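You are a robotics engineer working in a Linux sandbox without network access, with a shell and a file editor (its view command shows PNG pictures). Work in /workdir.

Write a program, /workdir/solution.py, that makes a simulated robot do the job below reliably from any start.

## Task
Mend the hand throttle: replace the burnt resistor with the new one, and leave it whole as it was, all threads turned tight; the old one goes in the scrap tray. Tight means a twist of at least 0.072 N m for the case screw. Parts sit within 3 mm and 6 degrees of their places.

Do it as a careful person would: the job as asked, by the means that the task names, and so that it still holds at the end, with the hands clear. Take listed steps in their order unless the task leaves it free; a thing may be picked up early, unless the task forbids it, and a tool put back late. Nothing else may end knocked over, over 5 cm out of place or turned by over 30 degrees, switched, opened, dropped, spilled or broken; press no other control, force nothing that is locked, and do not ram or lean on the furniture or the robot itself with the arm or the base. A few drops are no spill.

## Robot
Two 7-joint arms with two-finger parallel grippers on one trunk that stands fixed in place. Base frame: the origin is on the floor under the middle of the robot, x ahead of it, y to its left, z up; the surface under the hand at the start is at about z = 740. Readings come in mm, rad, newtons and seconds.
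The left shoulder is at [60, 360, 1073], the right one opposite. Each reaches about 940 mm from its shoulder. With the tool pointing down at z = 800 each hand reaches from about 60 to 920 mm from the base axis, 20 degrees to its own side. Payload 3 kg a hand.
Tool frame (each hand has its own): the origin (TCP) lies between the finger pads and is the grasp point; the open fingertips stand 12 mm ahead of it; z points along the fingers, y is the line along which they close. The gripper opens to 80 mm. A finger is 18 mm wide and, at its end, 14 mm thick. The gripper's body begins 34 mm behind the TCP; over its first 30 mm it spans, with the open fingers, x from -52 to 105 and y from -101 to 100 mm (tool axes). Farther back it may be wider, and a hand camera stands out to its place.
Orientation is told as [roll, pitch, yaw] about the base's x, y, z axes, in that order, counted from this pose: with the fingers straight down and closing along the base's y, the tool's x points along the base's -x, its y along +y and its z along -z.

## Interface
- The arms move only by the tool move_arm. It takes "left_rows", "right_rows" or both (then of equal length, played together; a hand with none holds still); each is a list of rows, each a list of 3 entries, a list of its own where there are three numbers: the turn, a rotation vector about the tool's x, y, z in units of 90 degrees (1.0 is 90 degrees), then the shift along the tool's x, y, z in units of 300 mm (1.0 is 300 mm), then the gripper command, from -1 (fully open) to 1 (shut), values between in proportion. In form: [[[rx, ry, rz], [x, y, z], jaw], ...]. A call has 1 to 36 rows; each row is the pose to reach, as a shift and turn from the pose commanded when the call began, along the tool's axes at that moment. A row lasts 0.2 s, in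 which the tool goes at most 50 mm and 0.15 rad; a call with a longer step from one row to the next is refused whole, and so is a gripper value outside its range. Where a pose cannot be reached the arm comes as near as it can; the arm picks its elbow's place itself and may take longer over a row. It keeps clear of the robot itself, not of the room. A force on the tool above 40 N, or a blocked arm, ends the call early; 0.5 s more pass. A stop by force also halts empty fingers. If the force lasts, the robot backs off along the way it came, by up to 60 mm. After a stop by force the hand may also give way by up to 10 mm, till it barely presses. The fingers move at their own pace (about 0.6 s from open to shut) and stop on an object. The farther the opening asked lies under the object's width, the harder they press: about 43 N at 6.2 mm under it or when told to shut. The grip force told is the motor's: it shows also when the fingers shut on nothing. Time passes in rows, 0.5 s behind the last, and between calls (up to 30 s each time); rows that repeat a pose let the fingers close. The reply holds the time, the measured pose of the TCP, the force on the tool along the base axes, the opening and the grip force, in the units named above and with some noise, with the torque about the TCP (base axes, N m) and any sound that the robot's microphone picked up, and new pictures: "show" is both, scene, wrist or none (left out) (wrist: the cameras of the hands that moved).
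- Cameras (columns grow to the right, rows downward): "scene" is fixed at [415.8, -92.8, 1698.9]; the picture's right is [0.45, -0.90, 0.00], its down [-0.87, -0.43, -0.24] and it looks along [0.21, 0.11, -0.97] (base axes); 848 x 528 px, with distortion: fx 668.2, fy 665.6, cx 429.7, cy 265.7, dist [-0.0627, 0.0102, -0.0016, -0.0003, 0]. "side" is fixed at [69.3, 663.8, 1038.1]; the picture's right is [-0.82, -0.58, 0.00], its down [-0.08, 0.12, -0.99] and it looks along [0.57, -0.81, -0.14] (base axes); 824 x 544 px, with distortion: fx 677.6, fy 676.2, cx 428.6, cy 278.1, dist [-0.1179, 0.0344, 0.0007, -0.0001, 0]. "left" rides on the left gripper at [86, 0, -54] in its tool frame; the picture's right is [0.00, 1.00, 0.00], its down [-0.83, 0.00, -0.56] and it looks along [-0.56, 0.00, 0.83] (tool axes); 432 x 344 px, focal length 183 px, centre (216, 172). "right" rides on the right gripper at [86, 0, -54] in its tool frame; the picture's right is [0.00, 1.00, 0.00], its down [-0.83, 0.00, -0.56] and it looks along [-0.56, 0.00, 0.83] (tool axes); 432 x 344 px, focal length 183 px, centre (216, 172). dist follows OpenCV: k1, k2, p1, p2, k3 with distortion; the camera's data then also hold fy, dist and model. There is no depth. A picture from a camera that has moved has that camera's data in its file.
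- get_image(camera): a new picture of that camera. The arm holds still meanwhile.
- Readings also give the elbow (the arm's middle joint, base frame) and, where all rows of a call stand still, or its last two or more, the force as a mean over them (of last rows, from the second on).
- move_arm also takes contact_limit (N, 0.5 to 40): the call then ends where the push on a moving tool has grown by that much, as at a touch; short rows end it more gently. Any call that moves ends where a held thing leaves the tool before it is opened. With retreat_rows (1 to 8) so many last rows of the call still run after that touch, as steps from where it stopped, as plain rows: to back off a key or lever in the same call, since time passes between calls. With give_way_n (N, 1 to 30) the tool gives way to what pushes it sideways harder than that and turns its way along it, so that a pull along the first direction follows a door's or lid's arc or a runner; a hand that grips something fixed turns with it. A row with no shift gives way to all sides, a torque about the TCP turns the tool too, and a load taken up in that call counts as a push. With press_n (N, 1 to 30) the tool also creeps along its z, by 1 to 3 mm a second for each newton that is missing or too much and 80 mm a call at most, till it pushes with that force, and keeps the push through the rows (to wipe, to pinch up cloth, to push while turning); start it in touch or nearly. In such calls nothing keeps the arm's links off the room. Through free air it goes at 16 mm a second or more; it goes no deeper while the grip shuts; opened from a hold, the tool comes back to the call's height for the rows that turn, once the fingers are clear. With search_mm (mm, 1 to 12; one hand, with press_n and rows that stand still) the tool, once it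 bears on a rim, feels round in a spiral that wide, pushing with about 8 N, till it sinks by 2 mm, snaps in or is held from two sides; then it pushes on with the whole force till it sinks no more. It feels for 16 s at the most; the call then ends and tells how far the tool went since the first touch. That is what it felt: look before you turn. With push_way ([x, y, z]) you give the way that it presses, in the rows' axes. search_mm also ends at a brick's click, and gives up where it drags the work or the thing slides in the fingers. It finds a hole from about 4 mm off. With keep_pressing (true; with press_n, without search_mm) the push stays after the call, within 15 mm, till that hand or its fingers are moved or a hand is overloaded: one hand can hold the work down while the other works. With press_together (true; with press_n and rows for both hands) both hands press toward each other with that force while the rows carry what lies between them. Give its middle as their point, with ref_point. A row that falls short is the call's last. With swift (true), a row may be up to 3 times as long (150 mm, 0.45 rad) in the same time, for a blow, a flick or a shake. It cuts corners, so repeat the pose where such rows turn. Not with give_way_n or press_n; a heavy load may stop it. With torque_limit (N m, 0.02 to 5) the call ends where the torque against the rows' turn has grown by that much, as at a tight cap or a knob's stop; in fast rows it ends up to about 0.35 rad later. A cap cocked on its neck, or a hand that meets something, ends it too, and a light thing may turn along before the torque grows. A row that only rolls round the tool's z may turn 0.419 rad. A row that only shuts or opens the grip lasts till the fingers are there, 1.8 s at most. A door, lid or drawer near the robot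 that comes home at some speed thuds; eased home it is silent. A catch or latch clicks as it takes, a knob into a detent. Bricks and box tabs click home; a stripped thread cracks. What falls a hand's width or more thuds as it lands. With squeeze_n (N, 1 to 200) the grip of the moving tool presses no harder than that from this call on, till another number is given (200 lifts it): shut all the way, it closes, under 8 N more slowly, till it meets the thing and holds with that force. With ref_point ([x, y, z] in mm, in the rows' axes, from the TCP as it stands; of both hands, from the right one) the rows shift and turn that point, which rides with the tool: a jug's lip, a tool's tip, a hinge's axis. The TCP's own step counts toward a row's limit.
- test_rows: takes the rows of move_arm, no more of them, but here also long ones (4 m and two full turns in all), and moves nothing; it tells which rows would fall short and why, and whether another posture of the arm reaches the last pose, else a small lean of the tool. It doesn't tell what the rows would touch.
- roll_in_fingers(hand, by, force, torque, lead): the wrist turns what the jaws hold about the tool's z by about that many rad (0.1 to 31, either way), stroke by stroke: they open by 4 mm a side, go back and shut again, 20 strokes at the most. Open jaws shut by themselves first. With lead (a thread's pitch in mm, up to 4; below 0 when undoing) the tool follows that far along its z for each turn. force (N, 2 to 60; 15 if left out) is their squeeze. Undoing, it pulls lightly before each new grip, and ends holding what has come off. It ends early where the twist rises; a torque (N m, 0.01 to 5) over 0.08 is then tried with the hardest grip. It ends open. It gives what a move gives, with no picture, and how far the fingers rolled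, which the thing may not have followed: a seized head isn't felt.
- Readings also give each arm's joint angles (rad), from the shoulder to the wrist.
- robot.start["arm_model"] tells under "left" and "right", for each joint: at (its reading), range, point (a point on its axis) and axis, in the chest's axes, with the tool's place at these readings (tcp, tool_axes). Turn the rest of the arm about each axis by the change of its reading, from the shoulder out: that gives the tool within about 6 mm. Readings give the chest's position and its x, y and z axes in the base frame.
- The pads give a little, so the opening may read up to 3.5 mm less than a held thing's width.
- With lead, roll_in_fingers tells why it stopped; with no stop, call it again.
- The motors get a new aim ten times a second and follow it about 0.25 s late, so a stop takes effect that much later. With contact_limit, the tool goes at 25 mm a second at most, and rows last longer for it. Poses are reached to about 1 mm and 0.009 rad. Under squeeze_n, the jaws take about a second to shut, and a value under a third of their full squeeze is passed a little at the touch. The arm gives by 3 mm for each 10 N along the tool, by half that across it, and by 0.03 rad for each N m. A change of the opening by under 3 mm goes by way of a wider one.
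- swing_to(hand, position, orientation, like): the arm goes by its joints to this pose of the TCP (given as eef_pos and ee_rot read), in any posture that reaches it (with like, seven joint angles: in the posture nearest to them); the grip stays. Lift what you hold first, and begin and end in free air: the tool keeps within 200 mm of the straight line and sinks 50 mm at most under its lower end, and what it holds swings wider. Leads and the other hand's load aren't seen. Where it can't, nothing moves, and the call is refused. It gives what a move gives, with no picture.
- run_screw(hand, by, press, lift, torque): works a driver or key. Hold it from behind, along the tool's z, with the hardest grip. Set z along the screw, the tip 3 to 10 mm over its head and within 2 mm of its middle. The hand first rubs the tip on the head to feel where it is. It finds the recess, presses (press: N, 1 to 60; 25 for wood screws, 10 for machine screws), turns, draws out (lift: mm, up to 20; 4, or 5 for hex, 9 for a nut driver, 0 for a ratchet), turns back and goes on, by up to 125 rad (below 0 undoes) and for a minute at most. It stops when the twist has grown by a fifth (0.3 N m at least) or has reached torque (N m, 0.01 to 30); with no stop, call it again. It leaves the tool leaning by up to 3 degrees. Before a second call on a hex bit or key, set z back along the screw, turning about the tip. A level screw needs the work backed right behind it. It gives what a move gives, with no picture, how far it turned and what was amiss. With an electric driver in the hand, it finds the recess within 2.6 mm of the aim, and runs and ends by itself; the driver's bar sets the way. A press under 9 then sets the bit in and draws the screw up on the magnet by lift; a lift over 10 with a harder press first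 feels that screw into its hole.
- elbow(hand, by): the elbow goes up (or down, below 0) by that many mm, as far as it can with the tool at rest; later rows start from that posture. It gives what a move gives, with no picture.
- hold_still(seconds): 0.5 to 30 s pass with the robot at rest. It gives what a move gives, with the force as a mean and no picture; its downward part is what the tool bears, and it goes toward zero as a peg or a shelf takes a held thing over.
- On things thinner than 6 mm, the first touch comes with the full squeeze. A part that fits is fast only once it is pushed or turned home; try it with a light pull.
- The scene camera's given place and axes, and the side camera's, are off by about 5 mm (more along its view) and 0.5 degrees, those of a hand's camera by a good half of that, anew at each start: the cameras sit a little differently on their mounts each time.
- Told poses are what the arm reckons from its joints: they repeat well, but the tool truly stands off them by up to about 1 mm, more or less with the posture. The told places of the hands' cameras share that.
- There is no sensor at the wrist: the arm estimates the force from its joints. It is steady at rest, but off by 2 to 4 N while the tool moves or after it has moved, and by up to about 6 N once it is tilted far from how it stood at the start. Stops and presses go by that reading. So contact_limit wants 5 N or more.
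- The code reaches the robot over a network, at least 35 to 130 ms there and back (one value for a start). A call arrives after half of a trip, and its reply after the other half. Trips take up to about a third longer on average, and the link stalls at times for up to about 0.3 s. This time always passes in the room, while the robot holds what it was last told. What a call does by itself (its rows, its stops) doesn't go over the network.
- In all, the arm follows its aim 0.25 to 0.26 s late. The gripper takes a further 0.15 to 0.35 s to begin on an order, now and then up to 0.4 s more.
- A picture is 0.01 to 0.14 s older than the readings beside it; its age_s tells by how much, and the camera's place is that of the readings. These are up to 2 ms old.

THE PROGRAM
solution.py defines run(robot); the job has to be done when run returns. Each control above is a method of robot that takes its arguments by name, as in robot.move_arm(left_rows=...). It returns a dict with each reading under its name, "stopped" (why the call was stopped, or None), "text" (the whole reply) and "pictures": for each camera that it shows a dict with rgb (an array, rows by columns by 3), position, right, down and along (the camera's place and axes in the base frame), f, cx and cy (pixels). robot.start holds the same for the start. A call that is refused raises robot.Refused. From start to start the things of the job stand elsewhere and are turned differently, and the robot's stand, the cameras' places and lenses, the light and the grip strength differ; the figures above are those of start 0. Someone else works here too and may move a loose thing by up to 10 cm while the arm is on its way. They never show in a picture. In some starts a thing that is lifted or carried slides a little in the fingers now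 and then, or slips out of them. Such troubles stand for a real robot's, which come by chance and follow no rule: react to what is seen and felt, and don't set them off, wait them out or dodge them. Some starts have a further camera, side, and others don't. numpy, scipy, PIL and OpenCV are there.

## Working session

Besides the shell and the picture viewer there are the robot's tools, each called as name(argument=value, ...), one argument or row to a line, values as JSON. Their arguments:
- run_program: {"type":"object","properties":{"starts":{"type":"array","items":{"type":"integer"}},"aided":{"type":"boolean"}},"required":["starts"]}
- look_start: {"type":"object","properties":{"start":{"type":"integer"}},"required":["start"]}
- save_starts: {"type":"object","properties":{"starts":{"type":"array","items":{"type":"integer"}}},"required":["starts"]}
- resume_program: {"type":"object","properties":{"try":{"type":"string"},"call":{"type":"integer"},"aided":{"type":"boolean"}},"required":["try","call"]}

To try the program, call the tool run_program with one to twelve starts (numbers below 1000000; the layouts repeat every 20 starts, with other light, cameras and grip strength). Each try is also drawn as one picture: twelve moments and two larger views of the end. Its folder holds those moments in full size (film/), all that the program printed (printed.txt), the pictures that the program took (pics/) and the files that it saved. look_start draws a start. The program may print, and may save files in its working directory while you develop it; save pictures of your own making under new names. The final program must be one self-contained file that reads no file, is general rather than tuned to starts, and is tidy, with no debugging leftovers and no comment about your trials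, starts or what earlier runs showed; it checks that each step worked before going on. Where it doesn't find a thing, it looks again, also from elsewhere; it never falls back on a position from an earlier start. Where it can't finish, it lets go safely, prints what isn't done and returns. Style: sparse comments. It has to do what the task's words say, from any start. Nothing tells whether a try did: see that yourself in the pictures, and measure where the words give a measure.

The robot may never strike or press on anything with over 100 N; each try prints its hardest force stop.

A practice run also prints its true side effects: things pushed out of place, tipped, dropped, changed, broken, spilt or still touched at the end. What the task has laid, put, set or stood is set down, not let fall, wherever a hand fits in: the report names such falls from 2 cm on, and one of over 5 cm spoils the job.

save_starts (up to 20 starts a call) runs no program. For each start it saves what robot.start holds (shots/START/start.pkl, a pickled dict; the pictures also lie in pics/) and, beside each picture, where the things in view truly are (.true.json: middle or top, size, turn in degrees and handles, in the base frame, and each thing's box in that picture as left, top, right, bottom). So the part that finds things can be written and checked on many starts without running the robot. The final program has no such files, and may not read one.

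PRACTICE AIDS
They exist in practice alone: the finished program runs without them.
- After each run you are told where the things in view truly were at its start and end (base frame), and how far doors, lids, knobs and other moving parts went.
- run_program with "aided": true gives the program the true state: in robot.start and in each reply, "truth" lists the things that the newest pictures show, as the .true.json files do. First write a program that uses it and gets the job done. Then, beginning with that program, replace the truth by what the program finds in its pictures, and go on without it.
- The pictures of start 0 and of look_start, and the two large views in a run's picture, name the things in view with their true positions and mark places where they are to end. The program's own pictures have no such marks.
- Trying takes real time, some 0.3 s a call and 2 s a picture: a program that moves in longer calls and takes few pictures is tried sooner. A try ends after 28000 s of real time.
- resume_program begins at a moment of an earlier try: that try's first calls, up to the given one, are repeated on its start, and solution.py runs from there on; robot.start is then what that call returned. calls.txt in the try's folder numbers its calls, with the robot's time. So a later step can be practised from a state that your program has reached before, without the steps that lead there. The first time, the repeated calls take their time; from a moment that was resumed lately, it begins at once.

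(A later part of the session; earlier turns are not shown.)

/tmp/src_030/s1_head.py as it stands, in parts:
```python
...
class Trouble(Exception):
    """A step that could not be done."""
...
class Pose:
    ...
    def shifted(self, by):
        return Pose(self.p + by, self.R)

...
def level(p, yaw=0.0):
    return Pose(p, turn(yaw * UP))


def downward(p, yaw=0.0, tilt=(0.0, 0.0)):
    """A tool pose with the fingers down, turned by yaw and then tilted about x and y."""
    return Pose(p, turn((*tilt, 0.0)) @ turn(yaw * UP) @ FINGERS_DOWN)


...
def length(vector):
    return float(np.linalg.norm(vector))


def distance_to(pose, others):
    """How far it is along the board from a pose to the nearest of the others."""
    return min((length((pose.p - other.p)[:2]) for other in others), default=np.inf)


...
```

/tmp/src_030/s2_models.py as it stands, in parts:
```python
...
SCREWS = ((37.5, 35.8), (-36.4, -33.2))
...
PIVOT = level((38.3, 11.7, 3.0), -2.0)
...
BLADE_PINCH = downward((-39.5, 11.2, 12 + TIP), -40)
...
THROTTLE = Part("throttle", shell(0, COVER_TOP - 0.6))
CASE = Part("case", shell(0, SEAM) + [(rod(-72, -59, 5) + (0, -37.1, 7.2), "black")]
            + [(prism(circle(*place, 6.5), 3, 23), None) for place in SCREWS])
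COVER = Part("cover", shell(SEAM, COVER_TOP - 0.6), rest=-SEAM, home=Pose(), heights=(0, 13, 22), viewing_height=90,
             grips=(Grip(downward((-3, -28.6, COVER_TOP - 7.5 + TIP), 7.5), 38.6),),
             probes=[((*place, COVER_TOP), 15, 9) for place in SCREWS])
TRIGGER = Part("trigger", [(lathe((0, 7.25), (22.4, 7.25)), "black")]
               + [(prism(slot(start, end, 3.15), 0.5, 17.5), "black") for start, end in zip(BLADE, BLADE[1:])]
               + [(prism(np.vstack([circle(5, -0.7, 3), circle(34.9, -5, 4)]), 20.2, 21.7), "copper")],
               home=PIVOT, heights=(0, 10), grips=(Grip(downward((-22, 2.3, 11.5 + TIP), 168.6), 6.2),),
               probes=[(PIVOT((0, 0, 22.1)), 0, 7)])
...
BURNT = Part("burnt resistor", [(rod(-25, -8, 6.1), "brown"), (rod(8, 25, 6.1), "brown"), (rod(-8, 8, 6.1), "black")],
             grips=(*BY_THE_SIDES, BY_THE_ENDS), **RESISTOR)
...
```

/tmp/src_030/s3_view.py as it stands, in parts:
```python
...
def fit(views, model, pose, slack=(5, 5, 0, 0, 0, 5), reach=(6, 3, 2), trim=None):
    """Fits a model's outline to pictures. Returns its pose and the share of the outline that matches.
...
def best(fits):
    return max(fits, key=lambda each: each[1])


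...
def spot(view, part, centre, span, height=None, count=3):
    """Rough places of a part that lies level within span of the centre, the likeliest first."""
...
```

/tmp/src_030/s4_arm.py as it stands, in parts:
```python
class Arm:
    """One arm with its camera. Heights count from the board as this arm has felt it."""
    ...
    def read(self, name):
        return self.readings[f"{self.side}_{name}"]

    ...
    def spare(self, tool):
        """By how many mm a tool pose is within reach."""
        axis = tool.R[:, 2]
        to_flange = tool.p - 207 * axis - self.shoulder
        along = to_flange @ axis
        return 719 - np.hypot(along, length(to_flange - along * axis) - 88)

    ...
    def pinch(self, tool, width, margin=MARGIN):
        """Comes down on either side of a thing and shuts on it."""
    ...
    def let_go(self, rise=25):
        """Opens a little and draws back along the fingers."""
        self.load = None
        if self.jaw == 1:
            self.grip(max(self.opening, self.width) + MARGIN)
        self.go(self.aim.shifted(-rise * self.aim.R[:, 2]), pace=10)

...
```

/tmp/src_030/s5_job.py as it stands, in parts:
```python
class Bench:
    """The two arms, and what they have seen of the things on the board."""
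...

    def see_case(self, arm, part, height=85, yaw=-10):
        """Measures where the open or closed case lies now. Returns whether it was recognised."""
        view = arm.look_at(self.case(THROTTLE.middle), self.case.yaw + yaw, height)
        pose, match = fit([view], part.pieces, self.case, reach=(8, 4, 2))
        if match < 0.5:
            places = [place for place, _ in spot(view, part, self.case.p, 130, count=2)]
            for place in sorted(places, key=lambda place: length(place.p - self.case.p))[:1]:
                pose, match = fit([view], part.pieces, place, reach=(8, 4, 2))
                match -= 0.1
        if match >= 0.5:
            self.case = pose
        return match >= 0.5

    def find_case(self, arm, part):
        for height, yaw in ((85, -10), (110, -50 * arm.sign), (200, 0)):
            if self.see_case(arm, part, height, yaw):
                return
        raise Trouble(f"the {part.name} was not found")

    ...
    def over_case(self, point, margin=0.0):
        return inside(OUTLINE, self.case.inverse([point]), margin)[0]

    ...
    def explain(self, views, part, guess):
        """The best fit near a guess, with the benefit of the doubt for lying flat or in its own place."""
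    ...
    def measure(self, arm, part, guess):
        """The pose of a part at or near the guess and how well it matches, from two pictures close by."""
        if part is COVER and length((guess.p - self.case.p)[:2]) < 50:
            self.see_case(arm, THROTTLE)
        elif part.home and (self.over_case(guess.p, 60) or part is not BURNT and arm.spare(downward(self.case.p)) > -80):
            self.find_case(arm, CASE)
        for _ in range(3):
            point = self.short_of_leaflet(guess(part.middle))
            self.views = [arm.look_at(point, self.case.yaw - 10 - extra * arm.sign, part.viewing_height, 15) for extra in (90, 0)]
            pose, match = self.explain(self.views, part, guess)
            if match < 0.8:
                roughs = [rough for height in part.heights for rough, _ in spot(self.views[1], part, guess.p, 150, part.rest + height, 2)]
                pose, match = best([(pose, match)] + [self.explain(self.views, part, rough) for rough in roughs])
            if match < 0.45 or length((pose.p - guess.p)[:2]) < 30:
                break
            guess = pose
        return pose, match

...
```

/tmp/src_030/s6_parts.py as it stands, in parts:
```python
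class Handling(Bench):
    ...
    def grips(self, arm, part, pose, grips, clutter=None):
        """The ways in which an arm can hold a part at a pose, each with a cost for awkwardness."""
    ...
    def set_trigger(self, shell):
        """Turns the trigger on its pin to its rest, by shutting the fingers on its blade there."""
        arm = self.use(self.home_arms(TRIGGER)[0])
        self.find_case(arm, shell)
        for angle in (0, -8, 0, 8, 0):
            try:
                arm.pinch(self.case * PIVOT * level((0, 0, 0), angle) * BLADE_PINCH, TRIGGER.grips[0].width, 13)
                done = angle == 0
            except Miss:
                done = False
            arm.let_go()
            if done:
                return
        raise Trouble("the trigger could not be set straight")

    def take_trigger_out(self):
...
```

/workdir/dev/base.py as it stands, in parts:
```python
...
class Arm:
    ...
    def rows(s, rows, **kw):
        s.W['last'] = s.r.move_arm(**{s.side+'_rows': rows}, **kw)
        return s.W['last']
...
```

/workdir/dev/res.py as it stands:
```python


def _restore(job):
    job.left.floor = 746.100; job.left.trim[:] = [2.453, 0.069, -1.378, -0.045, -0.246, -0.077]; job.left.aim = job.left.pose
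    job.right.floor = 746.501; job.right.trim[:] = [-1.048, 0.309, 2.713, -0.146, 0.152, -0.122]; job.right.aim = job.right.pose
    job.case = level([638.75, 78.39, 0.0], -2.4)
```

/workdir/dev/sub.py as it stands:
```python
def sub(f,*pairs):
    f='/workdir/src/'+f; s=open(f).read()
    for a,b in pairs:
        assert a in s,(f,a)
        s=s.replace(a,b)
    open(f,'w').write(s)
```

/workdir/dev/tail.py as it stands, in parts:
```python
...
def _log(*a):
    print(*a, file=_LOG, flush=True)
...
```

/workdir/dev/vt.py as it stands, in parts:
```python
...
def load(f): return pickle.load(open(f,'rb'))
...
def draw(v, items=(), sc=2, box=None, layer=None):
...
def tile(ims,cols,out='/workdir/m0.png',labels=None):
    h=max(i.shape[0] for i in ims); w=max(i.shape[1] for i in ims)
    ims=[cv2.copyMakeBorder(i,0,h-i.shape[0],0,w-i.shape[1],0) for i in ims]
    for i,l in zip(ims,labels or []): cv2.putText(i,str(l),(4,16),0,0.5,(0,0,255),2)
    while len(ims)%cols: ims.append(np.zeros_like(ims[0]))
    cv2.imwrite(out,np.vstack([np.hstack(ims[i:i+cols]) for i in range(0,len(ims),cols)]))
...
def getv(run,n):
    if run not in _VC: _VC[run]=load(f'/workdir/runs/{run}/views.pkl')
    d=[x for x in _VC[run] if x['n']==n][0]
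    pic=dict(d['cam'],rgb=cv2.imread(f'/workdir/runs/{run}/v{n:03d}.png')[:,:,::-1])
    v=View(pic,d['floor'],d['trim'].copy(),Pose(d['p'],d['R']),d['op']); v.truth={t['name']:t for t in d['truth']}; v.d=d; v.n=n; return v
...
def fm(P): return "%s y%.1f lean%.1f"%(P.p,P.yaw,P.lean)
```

View /workdir/runs/030_start56/film.png

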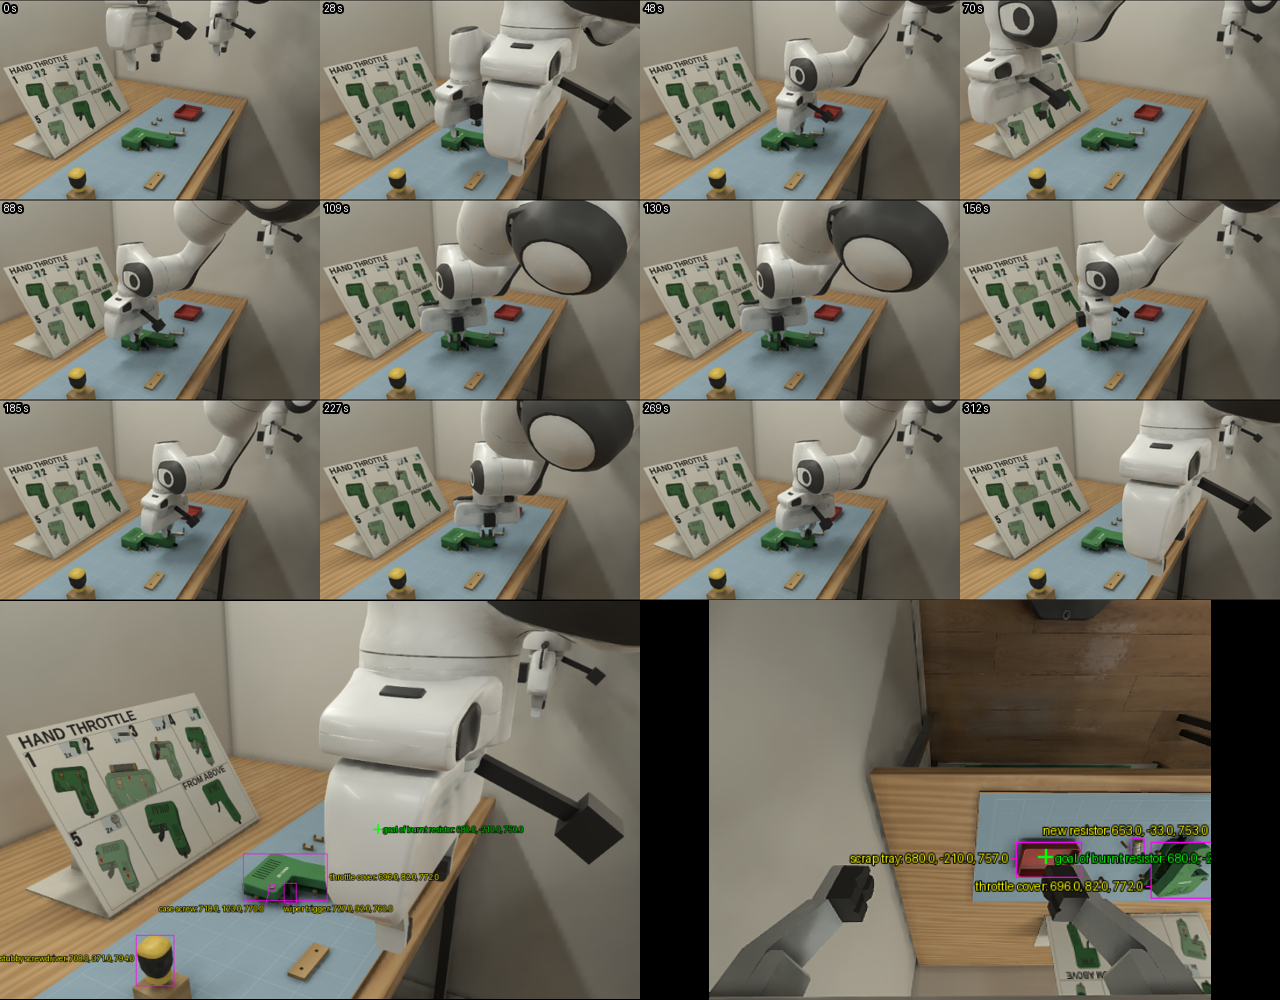

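```bash
cd /workdir; sed -n '/^#128 /,$p' runs/030_start56/log.txt | cut -c1-330; python3 -c "
import cv2, numpy as np
ims=[cv2.imread('runs/030_start56/v%03d.png'%n) for n in (135,137,139)]
m=np.hstack(ims[:3])
cv2.imwrite('m0.png',cv2.resize(m,None,fx=1.4,fy=1.4,interpolation=cv2.INTER_CUBIC))"
```

```text
#128 292.1 l call<play<move<feel<pinch p[687.7  48.6  33.5] rot[-0.2  0.   7.4] F[ 1.2 -0.4  1.4] op45.6 gf0 q3 0.12 q7 0.66 
  = feel -0.41 t=292 #128
#129 293.8 l call<play<grip<pinch<pick p[687.4  48.1  33.2] rot[0.2 0.1 7.4] F[1.4 0.1 1.5] op38.6 gf42 q3 0.11 q7 0.67 
  = pinch  t=294 #129
#130 294.9 l call<play<move<go<pick p[687.4  47.9  51.4] rot[0.2 0.2 7.4] F[ 0.7 -0.1  0.8] op38.6 gf42 q3 0.12 q7 0.66 
  = pick cover  t=295 #130
#131 296.9 l call<play<move<go<lifted p[687.3  98.4  61.9] rot[0.1 0.  7.4] F[ 1.1 -0.2  0.7] op0.0 gf33 q3 0.11 q7 0.59 ['stopped in row 4 (left hand): the held thing left the tool; the commanded pose is now the measured one']
#132 298.2 l call<play<grip<let_go<release p[687.3  98.5  61.9] rot[0.1 0.  7.4] F[ 1.1 -0.1  0.8] op45.8 gf0 q3 0.11 q7 0.59 
#133 299.4 l call<play<move<go<let_go p[687.5  98.   87.3] rot[0.1 0.  7.4] F[ 0.4 -0.9  1. ] op45.8 gf0 q3 0.12 q7 0.59 
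  = recover  t=299 #133
  = handle cover  t=299 #133
#134 300.8 l call<play<move<go<travel p[731.2  66.8  85.9] rot[-0.1  0.2 -9.9] F[ 1.7 -1.3  0.4] op79.8 gf0 q3 0.17 q7 0.32 
VIEW 135 look_at<see_case<find_case<measure new [653, -33, 753] y-162 t0; trigger [727, 92, 760] y-96 t2; cover [696, 82, 772] y-92 t8; screw [718, 123, 770] y71 t8; screw [643, 57, 778] y51 t8; burnt [762, 77, 760] y-90 t5; case [700, 72, 757] y-90 t0; tray [680, -210, 757] y-90 t0; screwdriver [708, 371, 794] y57 t87
  FIT see_case<find_case ['case'] [135] [690.25  76.04   0.  ] r0.0 p0.0 y0.20 m0.31 delta [-0.76 -0.22  0.  ] r0.0 p0.0 y0.24 
  SPOT see_case<find_case case [([750.0, 63.0], 90, 0.69), ([714.0, 27.0], 158, 0.68)]
  FIT see_case<find_case ['case'] [135] [714.43  25.66   0.  ] r0.0 p0.0 y162.68 m0.05 delta [-1.    1.32  0.  ] r0.0 p0.0 y5.18 
  = see_case case False t=301 #135
#136 304.1 l call<play<move<go<travel p[722.6  51.3 109.9] rot[  0.1   0.  -50.1] F[ 0.3  0.2 -0.2] op79.8 gf0 q3 0.29 q7 -0.30 
VIEW 137 look_at<see_case<find_case<measure new [653, -33, 753] y-162 t0; trigger [727, 92, 760] y-96 t2; cover [696, 82, 772] y-92 t8; screw [718, 123, 770] y71 t8; screw [643, 57, 778] y51 t8; burnt [762, 77, 760] y-90 t5; case [700, 72, 757] y-90 t0; tray [680, -210, 757] y-90 t0; screwdriver [708, 371, 794] y57 t87
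  FIT see_case<find_case ['case'] [137] [695.89  73.64   0.  ] r0.0 p0.0 y-2.59 m0.33 delta [ 4.89 -2.62  0.  ] r0.0 p0.0 y-2.55 
  SPOT see_case<find_case case [([669.0, 75.0], 0, 0.78), ([702.0, 21.0], 158, 0.7)]
  FIT see_case<find_case ['case'] [137] [671.21  72.26   0.  ] r0.0 p0.0 y-0.57 m0.30 delta [ 2.2  -2.99  0.  ] r0.0 p0.0 y-0.57 
  = see_case case False t=304 #137
#138 307.4 l call<play<move<go<travel p[731.1  70.8 200. ] rot[-0.3  0.1 -0.1] F[0.7 0.4 0.4] op79.8 gf0 q3 0.16 q7 0.46 
VIEW 139 look_at<see_case<find_case<measure new [653, -33, 753] y-162 t0; trigger [727, 92, 760] y-96 t2; cover [696, 82, 772] y-92 t8; screw [718, 123, 770] y71 t8; screw [643, 57, 778] y51 t8; burnt [762, 77, 760] y-90 t5; case [700, 72, 757] y-90 t0; screwdriver [708, 371, 794] y57 t87; tray [680, -210, 757] y-90 t0
  FIT see_case<find_case ['case'] [139] [692.04  79.05   0.  ] r0.0 p0.0 y0.15 m0.43 delta [1.03 2.79 0.  ] r0.0 p0.0 y0.19 
  SPOT see_case<find_case case [([687.0, 87.0], 0, 0.76), ([711.0, 36.0], 158, 0.74)]
  FIT see_case<find_case ['case'] [139] [688.38  90.12   0.  ] r0.0 p0.0 y-0.74 m0.39 delta [1.37 2.86 0.  ] r0.0 p0.0 y-0.74 
  = see_case case False t=307 #139
  TROUBLE measure the case was not found
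  TROUBLE bring the case was not found
  TROUBLE take_cover_off the case was not found
#140 311.8 l call<play<move<go<travel p[420.8 390.2 250.4] rot[ 0.1  0.1 -0.2] F[ 0.5 -0.3  1.9] op79.8 gf0 q3 -0.05 q7 -0.06 
  = clear_hands  t=312 #140
```

View /workdir/m0.png

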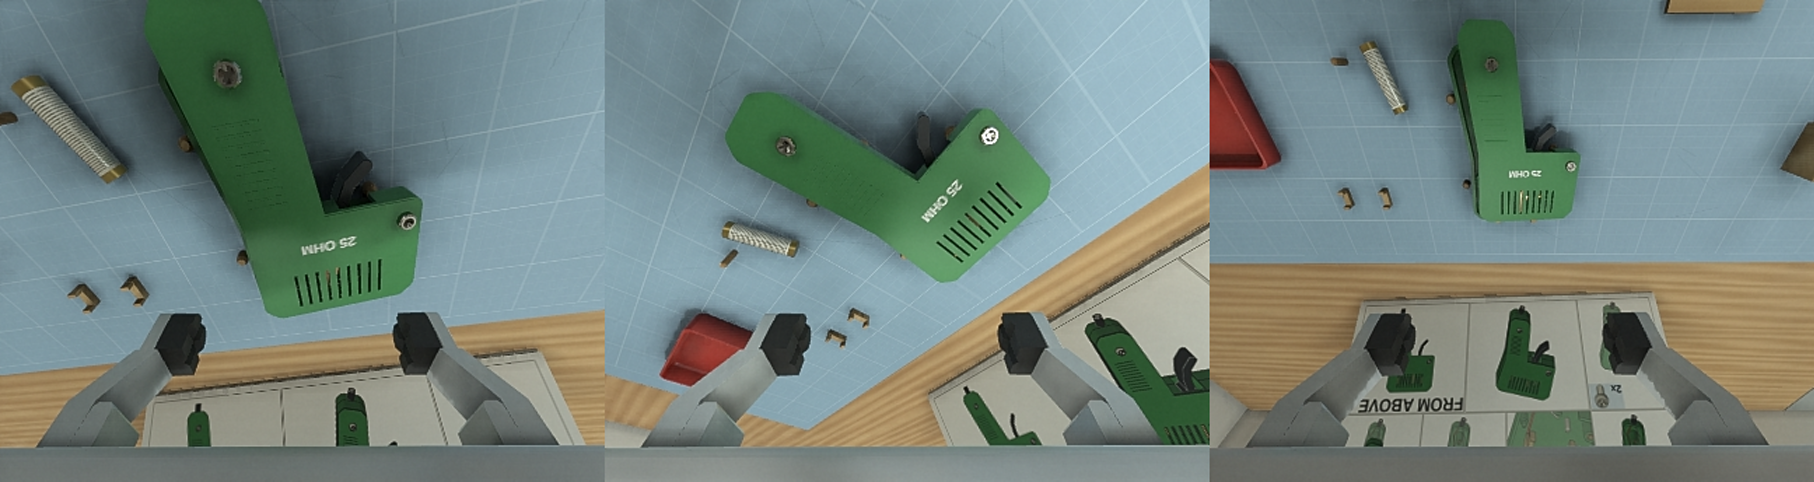

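```bash
cd /workdir; cat dev/vt.py; cat dev/mkres.py
```

```text
import pickle, sys, glob, os
ns={}
for f in sorted(glob.glob('/workdir/src/s[0-9]_*.py')):
    exec(compile(open(f).read(), f, 'exec'), globals())
np.set_printoptions(precision=2, suppress=True, linewidth=160)
def load(f): return pickle.load(open(f,'rb'))
def oldview(f, trim):
    d=load('/workdir/runs/'+f+'.pkl'); v=View(d['pic'],0,trim,Pose(d['p'],d['R']),float(d['op'])); v.d=d; v.tool=Pose(d['p'],d['R']); return v
def draw(v, items=(), sc=2, box=None, layer=None):
    im=np.ascontiguousarray(v.picture['rgb'][:,:,::-1]) if layer is None else cv2.cvtColor((v.colour(layer)*255).astype(np.uint8),cv2.COLOR_GRAY2BGR)
    im=cv2.resize(im,None,fx=sc,fy=sc,interpolation=cv2.INTER_CUBIC)
    cs,_=cv2.findContours(cv2.resize((v.clear>0.5).astype(np.uint8),None,fx=sc,fy=sc,interpolation=0),cv2.RETR_LIST,cv2.CHAIN_APPROX_NONE); cv2.drawContours(im,cs,-1,(255,128,0),1)
    allp=[]
    for model,pose in items:
        for pts,px,n,c in silhouette(v,model,pose):
            o,w=find_edges(v,px,n,c,2); allp.append(px)
            for a,b,k in zip(px,px+o[:,None]*n,w):
                cv2.circle(im,tuple(((a+.5)*sc-.5).round().astype(int)),1 if sc>2 else 0,(255,0,255),-1)
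                if k>.3: cv2.circle(im,tuple(((b+.5)*sc-.5).round().astype(int)),0,(0,255,255),-1)
    if box=='auto' and allp:
        c=(np.vstack(allp).min(0)+np.vstack(allp).max(0))/2*sc; c=np.clip(c,200,np.array(im.shape[1::-1])-200).astype(int)
        im=im[c[1]-200:c[1]+200,c[0]-200:c[0]+200]
    return np.ascontiguousarray(im)
def tile(ims,cols,out='/workdir/m0.png',labels=None):
    h=max(i.shape[0] for i in ims); w=max(i.shape[1] for i in ims)
    ims=[cv2.copyMakeBorder(i,0,h-i.shape[0],0,w-i.shape[1],0) for i in ims]
    for i,l in zip(ims,labels or []): cv2.putText(i,str(l),(4,16),0,0.5,(0,0,255),2)
    while len(ims)%cols: ims.append(np.zeros_like(ims[0]))
    cv2.imwrite(out,np.vstack([np.hstack(ims[i:i+cols]) for i in range(0,len(ims),cols)]))
def hull_dist(px_corners, q):
    h=px_corners[cv2.convexHull(px_corners.astype(np.float32),returnPoints=False)[:,0]]
    e=np.roll(h,-1,0)-h; n=e[:,::-1]*(1,-1)/(np.linalg.norm(e,axis=1)[:,None]+1e-9); n*=np.sign(np.sum(n*(h-h.mean(0))))
    return (q@n.T-np.sum(h*n,1)).max(1)
def refine(build, x0, sig, iters=(4,3,2,2)):
    """build(x)-> list of (view, model, pose, trim)"""
    x0=np.array(x0,float); x=x0.copy(); sig=np.array(sig,float)
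    for r in iters:
        E=[]
        for j,(v,model,pose,trim) in enumerate(build(x)):
            if trim is not None: v.trim=trim
            for k in range(len(model)):
                mk=[(c,col if i==k else None) for i,(c,col) in enumerate(model)]
                for pts,px,n,c in silhouette(v,mk,pose):
                    o,w=find_edges(v,px,n,c,r); E.append((j,k,px+o[:,None]*n,w))
        def f(x):
            B=build(x)
            return np.concatenate([np.arcsinh(2*hull_dist(B[j][0].project(B[j][2](B[j][1][k][0]),B[j][3]),q))*w for j,k,q,w in E]+[(x-x0)/sig])
        s=least_squares(f,x,loss='soft_l1',max_nfev=15,diff_step=None); x=s.x
    print('cost',s.cost/len(s.fun))
    return x
def rectv(v,P,x0,x1,y0,y1,z,s=10,grid=5):
    X,Y=np.meshgrid(np.arange(x0,x1,1/s),np.arange(y0,y1,1/s),indexing='ij')
    uv=v.project(P(np.stack([X,Y,np.full_like(X,z)],-1))).astype(np.float32)
    im=cv2.remap(np.ascontiguousarray(v.picture['rgb'][:,:,::-1]),uv[...,0],uv[...,1],cv2.INTER_CUBIC)
    if grid:
        for x in range(int(np.ceil(x0/grid))*grid,int(x1),grid):
            cv2.putText(im,str(x),(0,int((x-x0)*s)+4),0,0.35,(0,255,255),1)
            for y in range(int(np.ceil(y0/grid))*grid,int(y1),grid): cv2.circle(im,(int(round((y-y0)*s)),int(round((x-x0)*s))),1,(255,0,255),-1)
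        for y in range(int(np.ceil(y0/grid))*grid,int(y1),grid): cv2.putText(im,str(y),(int((y-y0)*s)-8,10),0,0.35,(0,255,255),1)
    return im
_VC={}
def getv(run,n):
    if run not in _VC: _VC[run]=load(f'/workdir/runs/{run}/views.pkl')
    d=[x for x in _VC[run] if x['n']==n][0]
    pic=dict(d['cam'],rgb=cv2.imread(f'/workdir/runs/{run}/v{n:03d}.png')[:,:,::-1])
    v=View(pic,d['floor'],d['trim'].copy(),Pose(d['p'],d['R']),d['op']); v.truth={t['name']:t for t in d['truth']}; v.d=d; v.n=n; return v
def views_of(run,who=''):
    if run not in _VC: _VC[run]=load(f'/workdir/runs/{run}/views.pkl')
    return [x['n'] for x in _VC[run] if who in x['who']]
def crop(v,items,half=45,sc=5,layer=None):
    im=draw(v,items,sc,None,layer); model,pose=items[0]
    c=v.project(pose(np.vstack([p for p,_ in model]))); c=((c.min(0)+c.max(0))/2*sc).astype(int); h=half*sc
    im=cv2.copyMakeBorder(im,h,h,h,h,0); c=c.clip(0,np.array(im.shape[1::-1])-2*h); return im[c[1]:c[1]+2*h,c[0]:c[0]+2*h].copy()
def fm(P): return "%s y%.1f lean%.1f"%(P.p,P.yaw,P.lean)
import pickle,sys,re,numpy as np
run,n=sys.argv[1],int(sys.argv[2])
V=[d for d in pickle.load(open(f'/workdir/runs/{run}/views.pkl','rb')) if d['n']<=n]
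out='\n\ndef _restore(job):\n'
for side in ('left','right'):
    d=[d for d in V if d['side']==side][-1]
    out+=f"    job.{side}.floor = {d['floor']:.3f}; job.{side}.trim[:] = {np.round(d['trim'],3).tolist()}; job.{side}.aim = job.{side}.pose\n"
for l in open(f'/workdir/runs/{run}/log.txt'):
    m=re.match(r"  FIT see_case\S* \['(case|throttle)'\] \[(\d+)\] \[(.*?)\] r\S+ p\S+ y(\S+) m(\S+)",l)
    if m and int(m[2])<=n and float(m[5])>.5: c=([float(x) for x in m[3].split()],float(m[4]))
out+=f"    job.case = level{c}\n"
open('/workdir/dev/res.py','w').write(out); print(out)
```

```bash
cd /workdir; cat > dev/t30.py <<'E'
exec(open('/workdir/dev/vt.py').read())
run='030_start56'
V=[getv(run,n) for n in (135,137,139)]
case=level((691.0,76.26,0),-0.04)
for v in V:
    print('THROTTLE',[ (fm(p),round(m,2)) for p,m in [fit([v],THROTTLE.pieces,case,reach=(8,4,2))]])
b=Bench.__new__(Bench); b.case=case; b.posts=[]; b.seen={}
views=[V[1],V[0]]
for g in (case, case.shifted((0,50,28))):
    p,m=b.explain(views,COVER,g); print('explain',fm(p),m)
roughs=[r for h in COVER.heights for r,_ in spot(views[1],COVER,case.p,150,COVER.rest+h,2)]
for r in roughs:
    p,m=b.explain(views,COVER,r); print(fm(r),'->',fm(p),round(m,2))
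p,m=best(b.explain(views,COVER,r) for r in roughs)
print(p(COVER.middle)+(0,0,746), p((*SCREWS[0],29)),p((*SCREWS[1],29)))
tile([draw(v,[(COVER.pieces,p)],2) for v in views],2)
E
python3 dev/t30.py
```

```text
THROTTLE [('[688.96  82.7    0.  ] y-0.5 lean0.0', 0.33)]
THROTTLE [('[685.97  81.83   0.  ] y-1.6 lean0.0', 0.5)]
THROTTLE [('[687.96  81.63   0.  ] y0.0 lean0.0', 0.39)]
explain [680.5   84.32   4.14] y-1.6 lean8.0 0.7219512195121951
explain [691.6  122.99 -13.  ] y3.2 lean0.0 0.1617283950617284
[736.    28.26 -13.  ] y165.0 lean0.0 -> [691.    76.26   0.  ] y1.9 lean0.0 0.31
[745.    79.26 -13.  ] y90.0 lean0.0 -> [691.    76.26   0.  ] y1.9 lean0.0 0.31
[685.    85.26   0.  ] y0.0 lean0.0 -> [680.55  84.35   4.15] y-1.6 lean8.1 0.86
[715.    31.26   0.  ] y165.0 lean0.0 -> [691.    76.26   0.  ] y1.9 lean0.0 0.31
[679.    85.26   9.  ] y0.0 lean0.0 -> [680.55  84.35   4.16] y-1.6 lean8.1 0.86
[715.    34.26   9.  ] y157.5 lean0.0 -> [691.    76.26   0.  ] y1.9 lean0.0 0.31
[695.64  82.06 771.58] [718.78 122.78  28.47] [642.79  56.61  36.91]
```

View /workdir/m0.png

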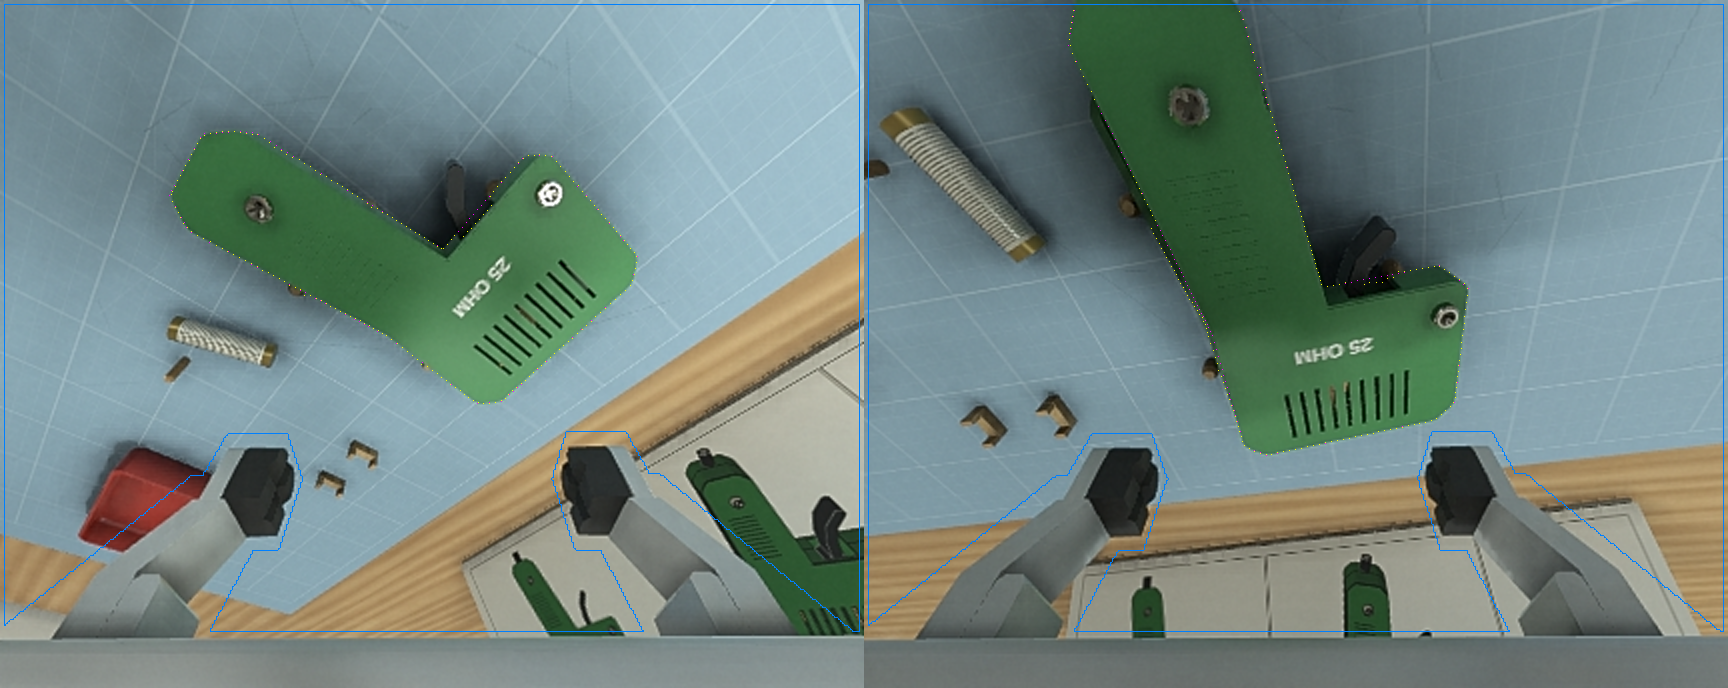

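```bash
cd /workdir; for p in throttle case; do grep -h "FIT see_case.*\['$p'\]" runs/030_*/log.txt runs/026_*/log.txt | sed 's/.* m\([01]\.[0-9]*\) .*/\1/' | sort -n | awk -v p=$p '{a[NR]=$1} END{printf "%s n=%d: ",p,NR; for(i=1;i<=14;i++) printf "%s ",a[i]; print "... med",a[int(NR/2)]}'; done; sed -n '/^#14[0-9] /,/^#175 /p' runs/030_start18/log.txt | cut -c1-200 | grep -v "FIT\|SPOT" | head -60
```

```text
throttle n=202: 0.84 0.84 0.85 0.85 0.87 0.87 0.88 0.88 0.89 0.89 0.89 0.89 0.90 0.90 ... med 0.94
case n=285: 0.04 0.04 0.05 0.05 0.05 0.05 0.30 0.31 0.33 0.39 0.43 0.46 0.47 0.47 ... med 0.65
#140 306.2 l call<play<move<go<travel p[768.7  21.9  84.4] rot[  0.    0.4 -10. ] F[-0.3 -0.1 -0.5] op79.9 gf0 q3 0.12 q7 0.31 
VIEW 141 look_at<see_case<find_case<measure new [614, -37, 753] y-14 t1; trigger [774, 41, 760] y-78 t3; cover [766, 161, 754] y-90 t0; screw [787, 201, 758] y36 t0; screw [713, 132, 758] y90 t0; burn
  = see_case case True t=306 #141
  = short_of_leaflet  t=306 #141
#142 309.5 l call<play<move<go<travel p[762.6 146.1  90. ] rot[   0.     0.1 -100.7] F[ 0.2 -1.2 -3.5] op79.9 gf0 q3 0.37 q7 -1.28 
VIEW 143 look_at<measure<locate<bring new [614, -37, 753] y-14 t1; trigger [774, 41, 760] y-78 t3; cover [766, 161, 754] y-90 t0; screw [787, 201, 758] y36 t0; screw [713, 132, 758] y90 t0; burnt [811
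#144 312.6 l call<play<move<go<travel p[779.8 159.3  89.9] rot[-0.4  0.1 -9.9] F[-0.8 -1.1 -1.9] op79.9 gf0 q3 0.12 q7 0.15 
VIEW 145 look_at<measure<locate<bring new [614, -37, 753] y-14 t1; trigger [774, 41, 760] y-78 t3; cover [766, 161, 754] y-90 t0; screw [787, 201, 758] y36 t0; screw [713, 132, 758] y90 t0; burnt [811
  = measure cover [749.51 166.63 -13.  ] r0.0 p0.0 y-0.68 m1.06 t=313 #145
  = bring cover  t=313 #145
  = take_cover_off  t=313 #145
#146 314.6 l call<play<move<go<travel p[768.7  21.1  84.4] rot[ -0.1   0.1 -10.7] F[ 0.8 -1.2 -1. ] op79.9 gf0 q3 0.13 q7 0.30 
VIEW 147 look_at<see_case<find_case<set_trigger new [614, -37, 753] y-14 t1; trigger [774, 41, 760] y-78 t3; cover [766, 161, 754] y-90 t0; screw [787, 201, 758] y36 t0; screw [713, 132, 758] y90 t0; 
  = see_case case True t=315 #147
#148 316.4 l call<play<move<go<travel p[737.6  50.7  58.3] rot[  0.3  -0.2 -42.6] F[-1.2 -1.1 -1.7] op18.7 gf0 q3 0.21 q7 -0.21 
#149 317.2 l call<play<move<go<pinch p[738.5  50.9  41.2] rot[  0.1   0.  -42.5] F[ 1.   0.6 -0.5] op18.7 gf0 q3 0.20 q7 -0.20 
#150 319.1 l call<play<move<feel<pinch p[737.8  50.7  29.7] rot[  0.1  -0.2 -42.5] F[-0.9 -1.2  3.4] op18.9 gf0 q3 0.20 q7 -0.20 
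  = feel 3.03 t=319 #150
  TROUBLE pinch the fingers met something on their way down
#151 320.3 l call<play<move<go<let_go p[736.5  50.9  51. ] rot[  0.1   0.  -42.5] F[-0.5  0.3 -3.2] op18.7 gf0 q3 0.21 q7 -0.20 
#152 321.3 l call<play<move<go<travel p[739.9  56.2  56. ] rot[  0.1   0.  -50.6] F[ 1.  -2.2 -1.1] op18.7 gf0 q3 0.23 q7 -0.34 
#153 322.1 l call<play<move<go<pinch p[739.9  56.   42. ] rot[  0.2   0.  -50.4] F[ 0.9 -1.4 -0.3] op18.7 gf0 q3 0.23 q7 -0.34 
#154 324.1 l call<play<move<feel<pinch p[740.6  56.   29.8] rot[  0.1  -0.2 -50.4] F[-1.1  0.   5.4] op18.9 gf0 q3 0.22 q7 -0.34 
  = feel 3.10 t=324 #154
  TROUBLE pinch the fingers met something on their way down
#155 325.2 l call<play<move<go<let_go p[740.   56.6  51.1] rot[  0.1   0.  -50.4] F[-0.1 -0.9 -2.1] op18.7 gf0 q3 0.23 q7 -0.34 
#156 326.2 l call<play<move<go<travel p[737.9  50.8  57.2] rot[  0.1  -0.1 -42.3] F[ 0.8 -0.3 -3.7] op18.7 gf0 q3 0.21 q7 -0.20 
#157 327.0 l call<play<move<go<pinch p[737.9  50.8  41.8] rot[  0.1  -0.1 -42.5] F[ 0.5 -2.2 -0.4] op18.7 gf0 q3 0.20 q7 -0.21 
#158 329.0 l call<play<move<feel<pinch p[738.1  50.8  29.5] rot[  0.1  -0.2 -42.5] F[ 0.2 -0.2  0.9] op18.7 gf0 q3 0.20 q7 -0.21 
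  = feel 2.81 t=329 #158
  TROUBLE pinch the fingers met something on their way down
#159 330.1 l call<play<move<go<let_go p[737.4  51.5  50.8] rot[  0.1  -0.1 -42.5] F[-0.1 -0.5 -2.8] op18.7 gf0 q3 0.20 q7 -0.21 
#160 331.3 l call<play<move<go<travel p[736.3  45.3  56.8] rot[ -0.3   0.1 -34.7] F[-0.6  0.9 -1.5] op18.7 gf0 q3 0.18 q7 -0.08 
#161 332.1 l call<play<move<go<pinch p[736.8  45.3  42.3] rot[ -0.3   0.  -34.6] F[ 0.9 -0.4 -1.7] op18.7 gf0 q3 0.18 q7 -0.08 
#162 334.1 l call<play<move<feel<pinch p[735.8  45.8  27. ] rot[ -0.3   0.  -34.6] F[ 0.9 -2.  -0.8] op18.7 gf0 q3 0.18 q7 -0.08 
  = feel 0.30 t=334 #162
#163 335.3 l call<play<grip<pinch<set_trigger p[735.8  45.8  27. ] rot[ -0.3   0.  -34.6] F[ 0.8 -1.4 -1. ] op5.3 gf27 q3 0.18 q7 -0.08 
  = pinch  t=335 #163
#164 336.4 l call<play<grip<let_go<set_trigger p[735.8  45.8  27. ] rot[ -0.3   0.  -34.6] F[ 0.8 -1.3 -0.6] op13.2 gf0 q3 0.18 q7 -0.08 
#165 337.6 l call<play<move<go<let_go p[735.7  45.1  51.7] rot[ -0.3   0.  -34.6] F[ 0.  -0.9 -2.8] op13.2 gf0 q3 0.18 q7 -0.08 
#166 338.6 l call<play<move<go<travel p[737.8  50.5  56.6] rot[ -0.3   0.  -42.4] F[ 0.3 -2.3 -1.9] op19.1 gf0 q3 0.21 q7 -0.21 
#167 339.4 l call<play<move<go<pinch p[738.1  51.   42.3] rot[  0.    0.  -42.3] F[-0.2 -1.  -1.3] op19.1 gf0 q3 0.20 q7 -0.21 
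#168 341.4 l call<play<move<feel<pinch p[737.3  50.6  26.7] rot[  0.1   0.  -42.3] F[-0.5 -1.4 -0.2] op19.1 gf0 q3 0.19 q7 -0.20 
  = feel -0.00 t=341 #168
#169 342.6 l call<play<grip<pinch<set_trigger p[737.3  50.6  26.7] rot[  0.1   0.  -42.2] F[-0.9 -1.2  0.4] op5.3 gf27 q3 0.19 q7 -0.20 
  = pinch  t=343 #169
#170 344.0 l call<play<grip<let_go<set_trigger p[737.3  50.6  26.7] rot[  0.1   0.  -42.2] F[-0.9 -1.4  0.4] op13.2 gf0 q3 0.19 q7 -0.20 
#171 345.2 l call<play<move<go<let_go p[737.1  50.7  51. ] rot[  0.1   0.  -42.2] F[ 1.5 -1.  -2.7] op13.2 gf0 q3 0.20 q7 -0.20 
  = set_trigger case  t=345 #171
#172 346.8 l call<play<move<go<travel p[768.2  21.4  84. ] rot[  0.    0.2 -10.3] F[ 0.5 -1.2 -1.5] op80.1 gf0 q3 0.11 q7 0.30 
VIEW 173 look_at<see_case<find_case<measure new [614, -37, 753] y-14 t1; trigger [775, 40, 760] y-90 t1; cover [766, 161, 754] y-90 t0; screw [787, 201, 758] y36 t0; screw [713, 132, 758] y90 t0; burn
  = see_case case True t=347 #173
  = short_of_leaflet  t=347 #173
#174 350.2 l call<play<move<go<travel p[771.1  26.6  70.3] rot[   0.1    0.3 -100.7] F[-0.3 -1.5  0.5] op80.1 gf0 q3 0.32 q7 -1.20 
VIEW 175 look_at<measure<locate<bring new [614, -37, 753] y-14 t1; trigger [775, 40, 760] y-90 t1; cover [766, 161, 754] y-90 t0; screw [787, 201, 758] y36 t0; screw [713, 132, 758] y90 t0; burnt [811
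#176 353.3 l call<play<move<go<travel p[777.9  43.9  70. ] rot[  0.    0.1 -10.3] F[ 1.2 -0.8 -0.6] op80.1 gf0 q3 0.09 q7 0.27 
VIEW 177 look_at<measure<locate<bring new [614, -37, 753] y-14 t1; trigger [775, 40, 760] y-90 t1; cover [766, 161, 754] y-90 t0; screw [787, 201, 758] y36 t0; screw [713, 132, 758] y90 t0; burnt [811
  = measure trigger [777.49  36.82   3.  ] r0.0 p0.0 y-2.75 m1.01 t=353 #177
  = choose_grip trigger [755.62  40.11  26.5 ] [  0.  -0. 166.] w6 t=353 #177
#178 356.1 l call<play<move<go<travel p[781.6  59.7 150. ] rot[ -0.1   0.  -60.9] F[ 0.4 -2.5 -2.2] op80.1 gf0 q3 0.22 q7 -0.59 
```

```bash
cd /workdir; python3 - <<'E'
exec(open('/workdir/dev/sub.py').read())
sub('s5_job.py',
('''    def see_case(self, arm, part, height=85, yaw=-10):''','''    def see_case(self, arm, part, height=85, yaw=-10, sure_match=0.5):'''),
('''        if match < 0.5:
            places''','''        if match < sure_match:
            places'''),
('''        if match >= 0.5:
            self.case = pose
        return match >= 0.5''','''        if match >= sure_match:
            self.case = pose
        return match >= sure_match'''),
('''        """The pose of a part at or near the guess and how well it matches, from two pictures close by."""
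        if part is COVER and length((guess.p - self.case.p)[:2]) < 50:
            self.see_case(arm, THROTTLE)
        elif part.home and (self.over_case(guess.p, 60) or part is not BURNT and arm.spare(downward(self.case.p)) > -80):
            self.find_case(arm, CASE)
''','''        """The pose of a part at or near the guess and how well it matches, from two pictures close by.

        The case is measured first, unless something that lies on it hides it.
        """
        if part is COVER and distance_to(guess, [self.case]) < 25:
            self.see_case(arm, THROTTLE, sure_match=0.7)
        elif part.home and (self.over_case(guess.p, 60) or part is not BURNT and arm.spare(downward(self.case.p)) > -80):
            with suppress(Trouble):
                self.find_case(arm, CASE)
'''))
sub('s6_parts.py',
('''        for angle in (0, -8, 0, 8, 0):
            try:
                arm.pinch(self.case * PIVOT * level((0, 0, 0), angle) * BLADE_PINCH, TRIGGER.grips[0].width, 13)
                done = angle == 0
            except Miss:
                done = False
            arm.let_go()
            if done:
                return
        raise Trouble("the trigger could not be set straight")
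''','''
        def caught(angle):
            try:
                arm.pinch(self.case * PIVOT * level((0, 0, 0), angle) * BLADE_PINCH, TRIGGER.grips[0].width, 13)
                return True
            except Miss:
                return False
            finally:
                arm.let_go()

        if not any(all(map(caught, angles)) for angles in ((0,), (8, 0), (-8, 0), (16, 8, 0), (-16, -8, 0))):
            raise Trouble("the trigger could not be set straight")
'''))
E
cat > dev/fault.py <<'E'


import random as _random
_play0 = Arm.play
_FT = dict(rng=None, done={})
_P = {"cover": 0.12, "trigger": 0.3, "burnt resistor": 0.22, "new resistor": 0.22, "screwdriver": 0.08}
def _play1(self, rows, **options):
    if _FT["rng"] is None:
        _FT["rng"] = _random.Random(int(self.robot.start["pictures"]["left"]["rgb"].sum()) + 1)
    rng = _FT["rng"]
    if self.load and not options and len(rows) >= 2 and self.jaw == 1 and length(rows[-1][1]) > 8 and self.load.name not in _FT["done"] and rng.random() < _P.get(self.load.name, 0):
        _FT["done"][self.load.name] = 1
        k = rng.randint(1, len(rows))
        _play0(self, rows[:k])
        _log("  TROUBLE x DROP-" + self.load.name.split()[0] + "#%d" % _S["n"])
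        _play0(self, [((0, 0, 0), (0, 0, 0), 1 - (self.opening + 8) / 40)])
        _play0(self, [((0, 0, 0), (0, 0, 0), 1)])
        return None
    return _play0(self, rows, **options)
Arm.play = _play1
E
dev/build.sh fault.py
```

```text
1544 solution.py
```

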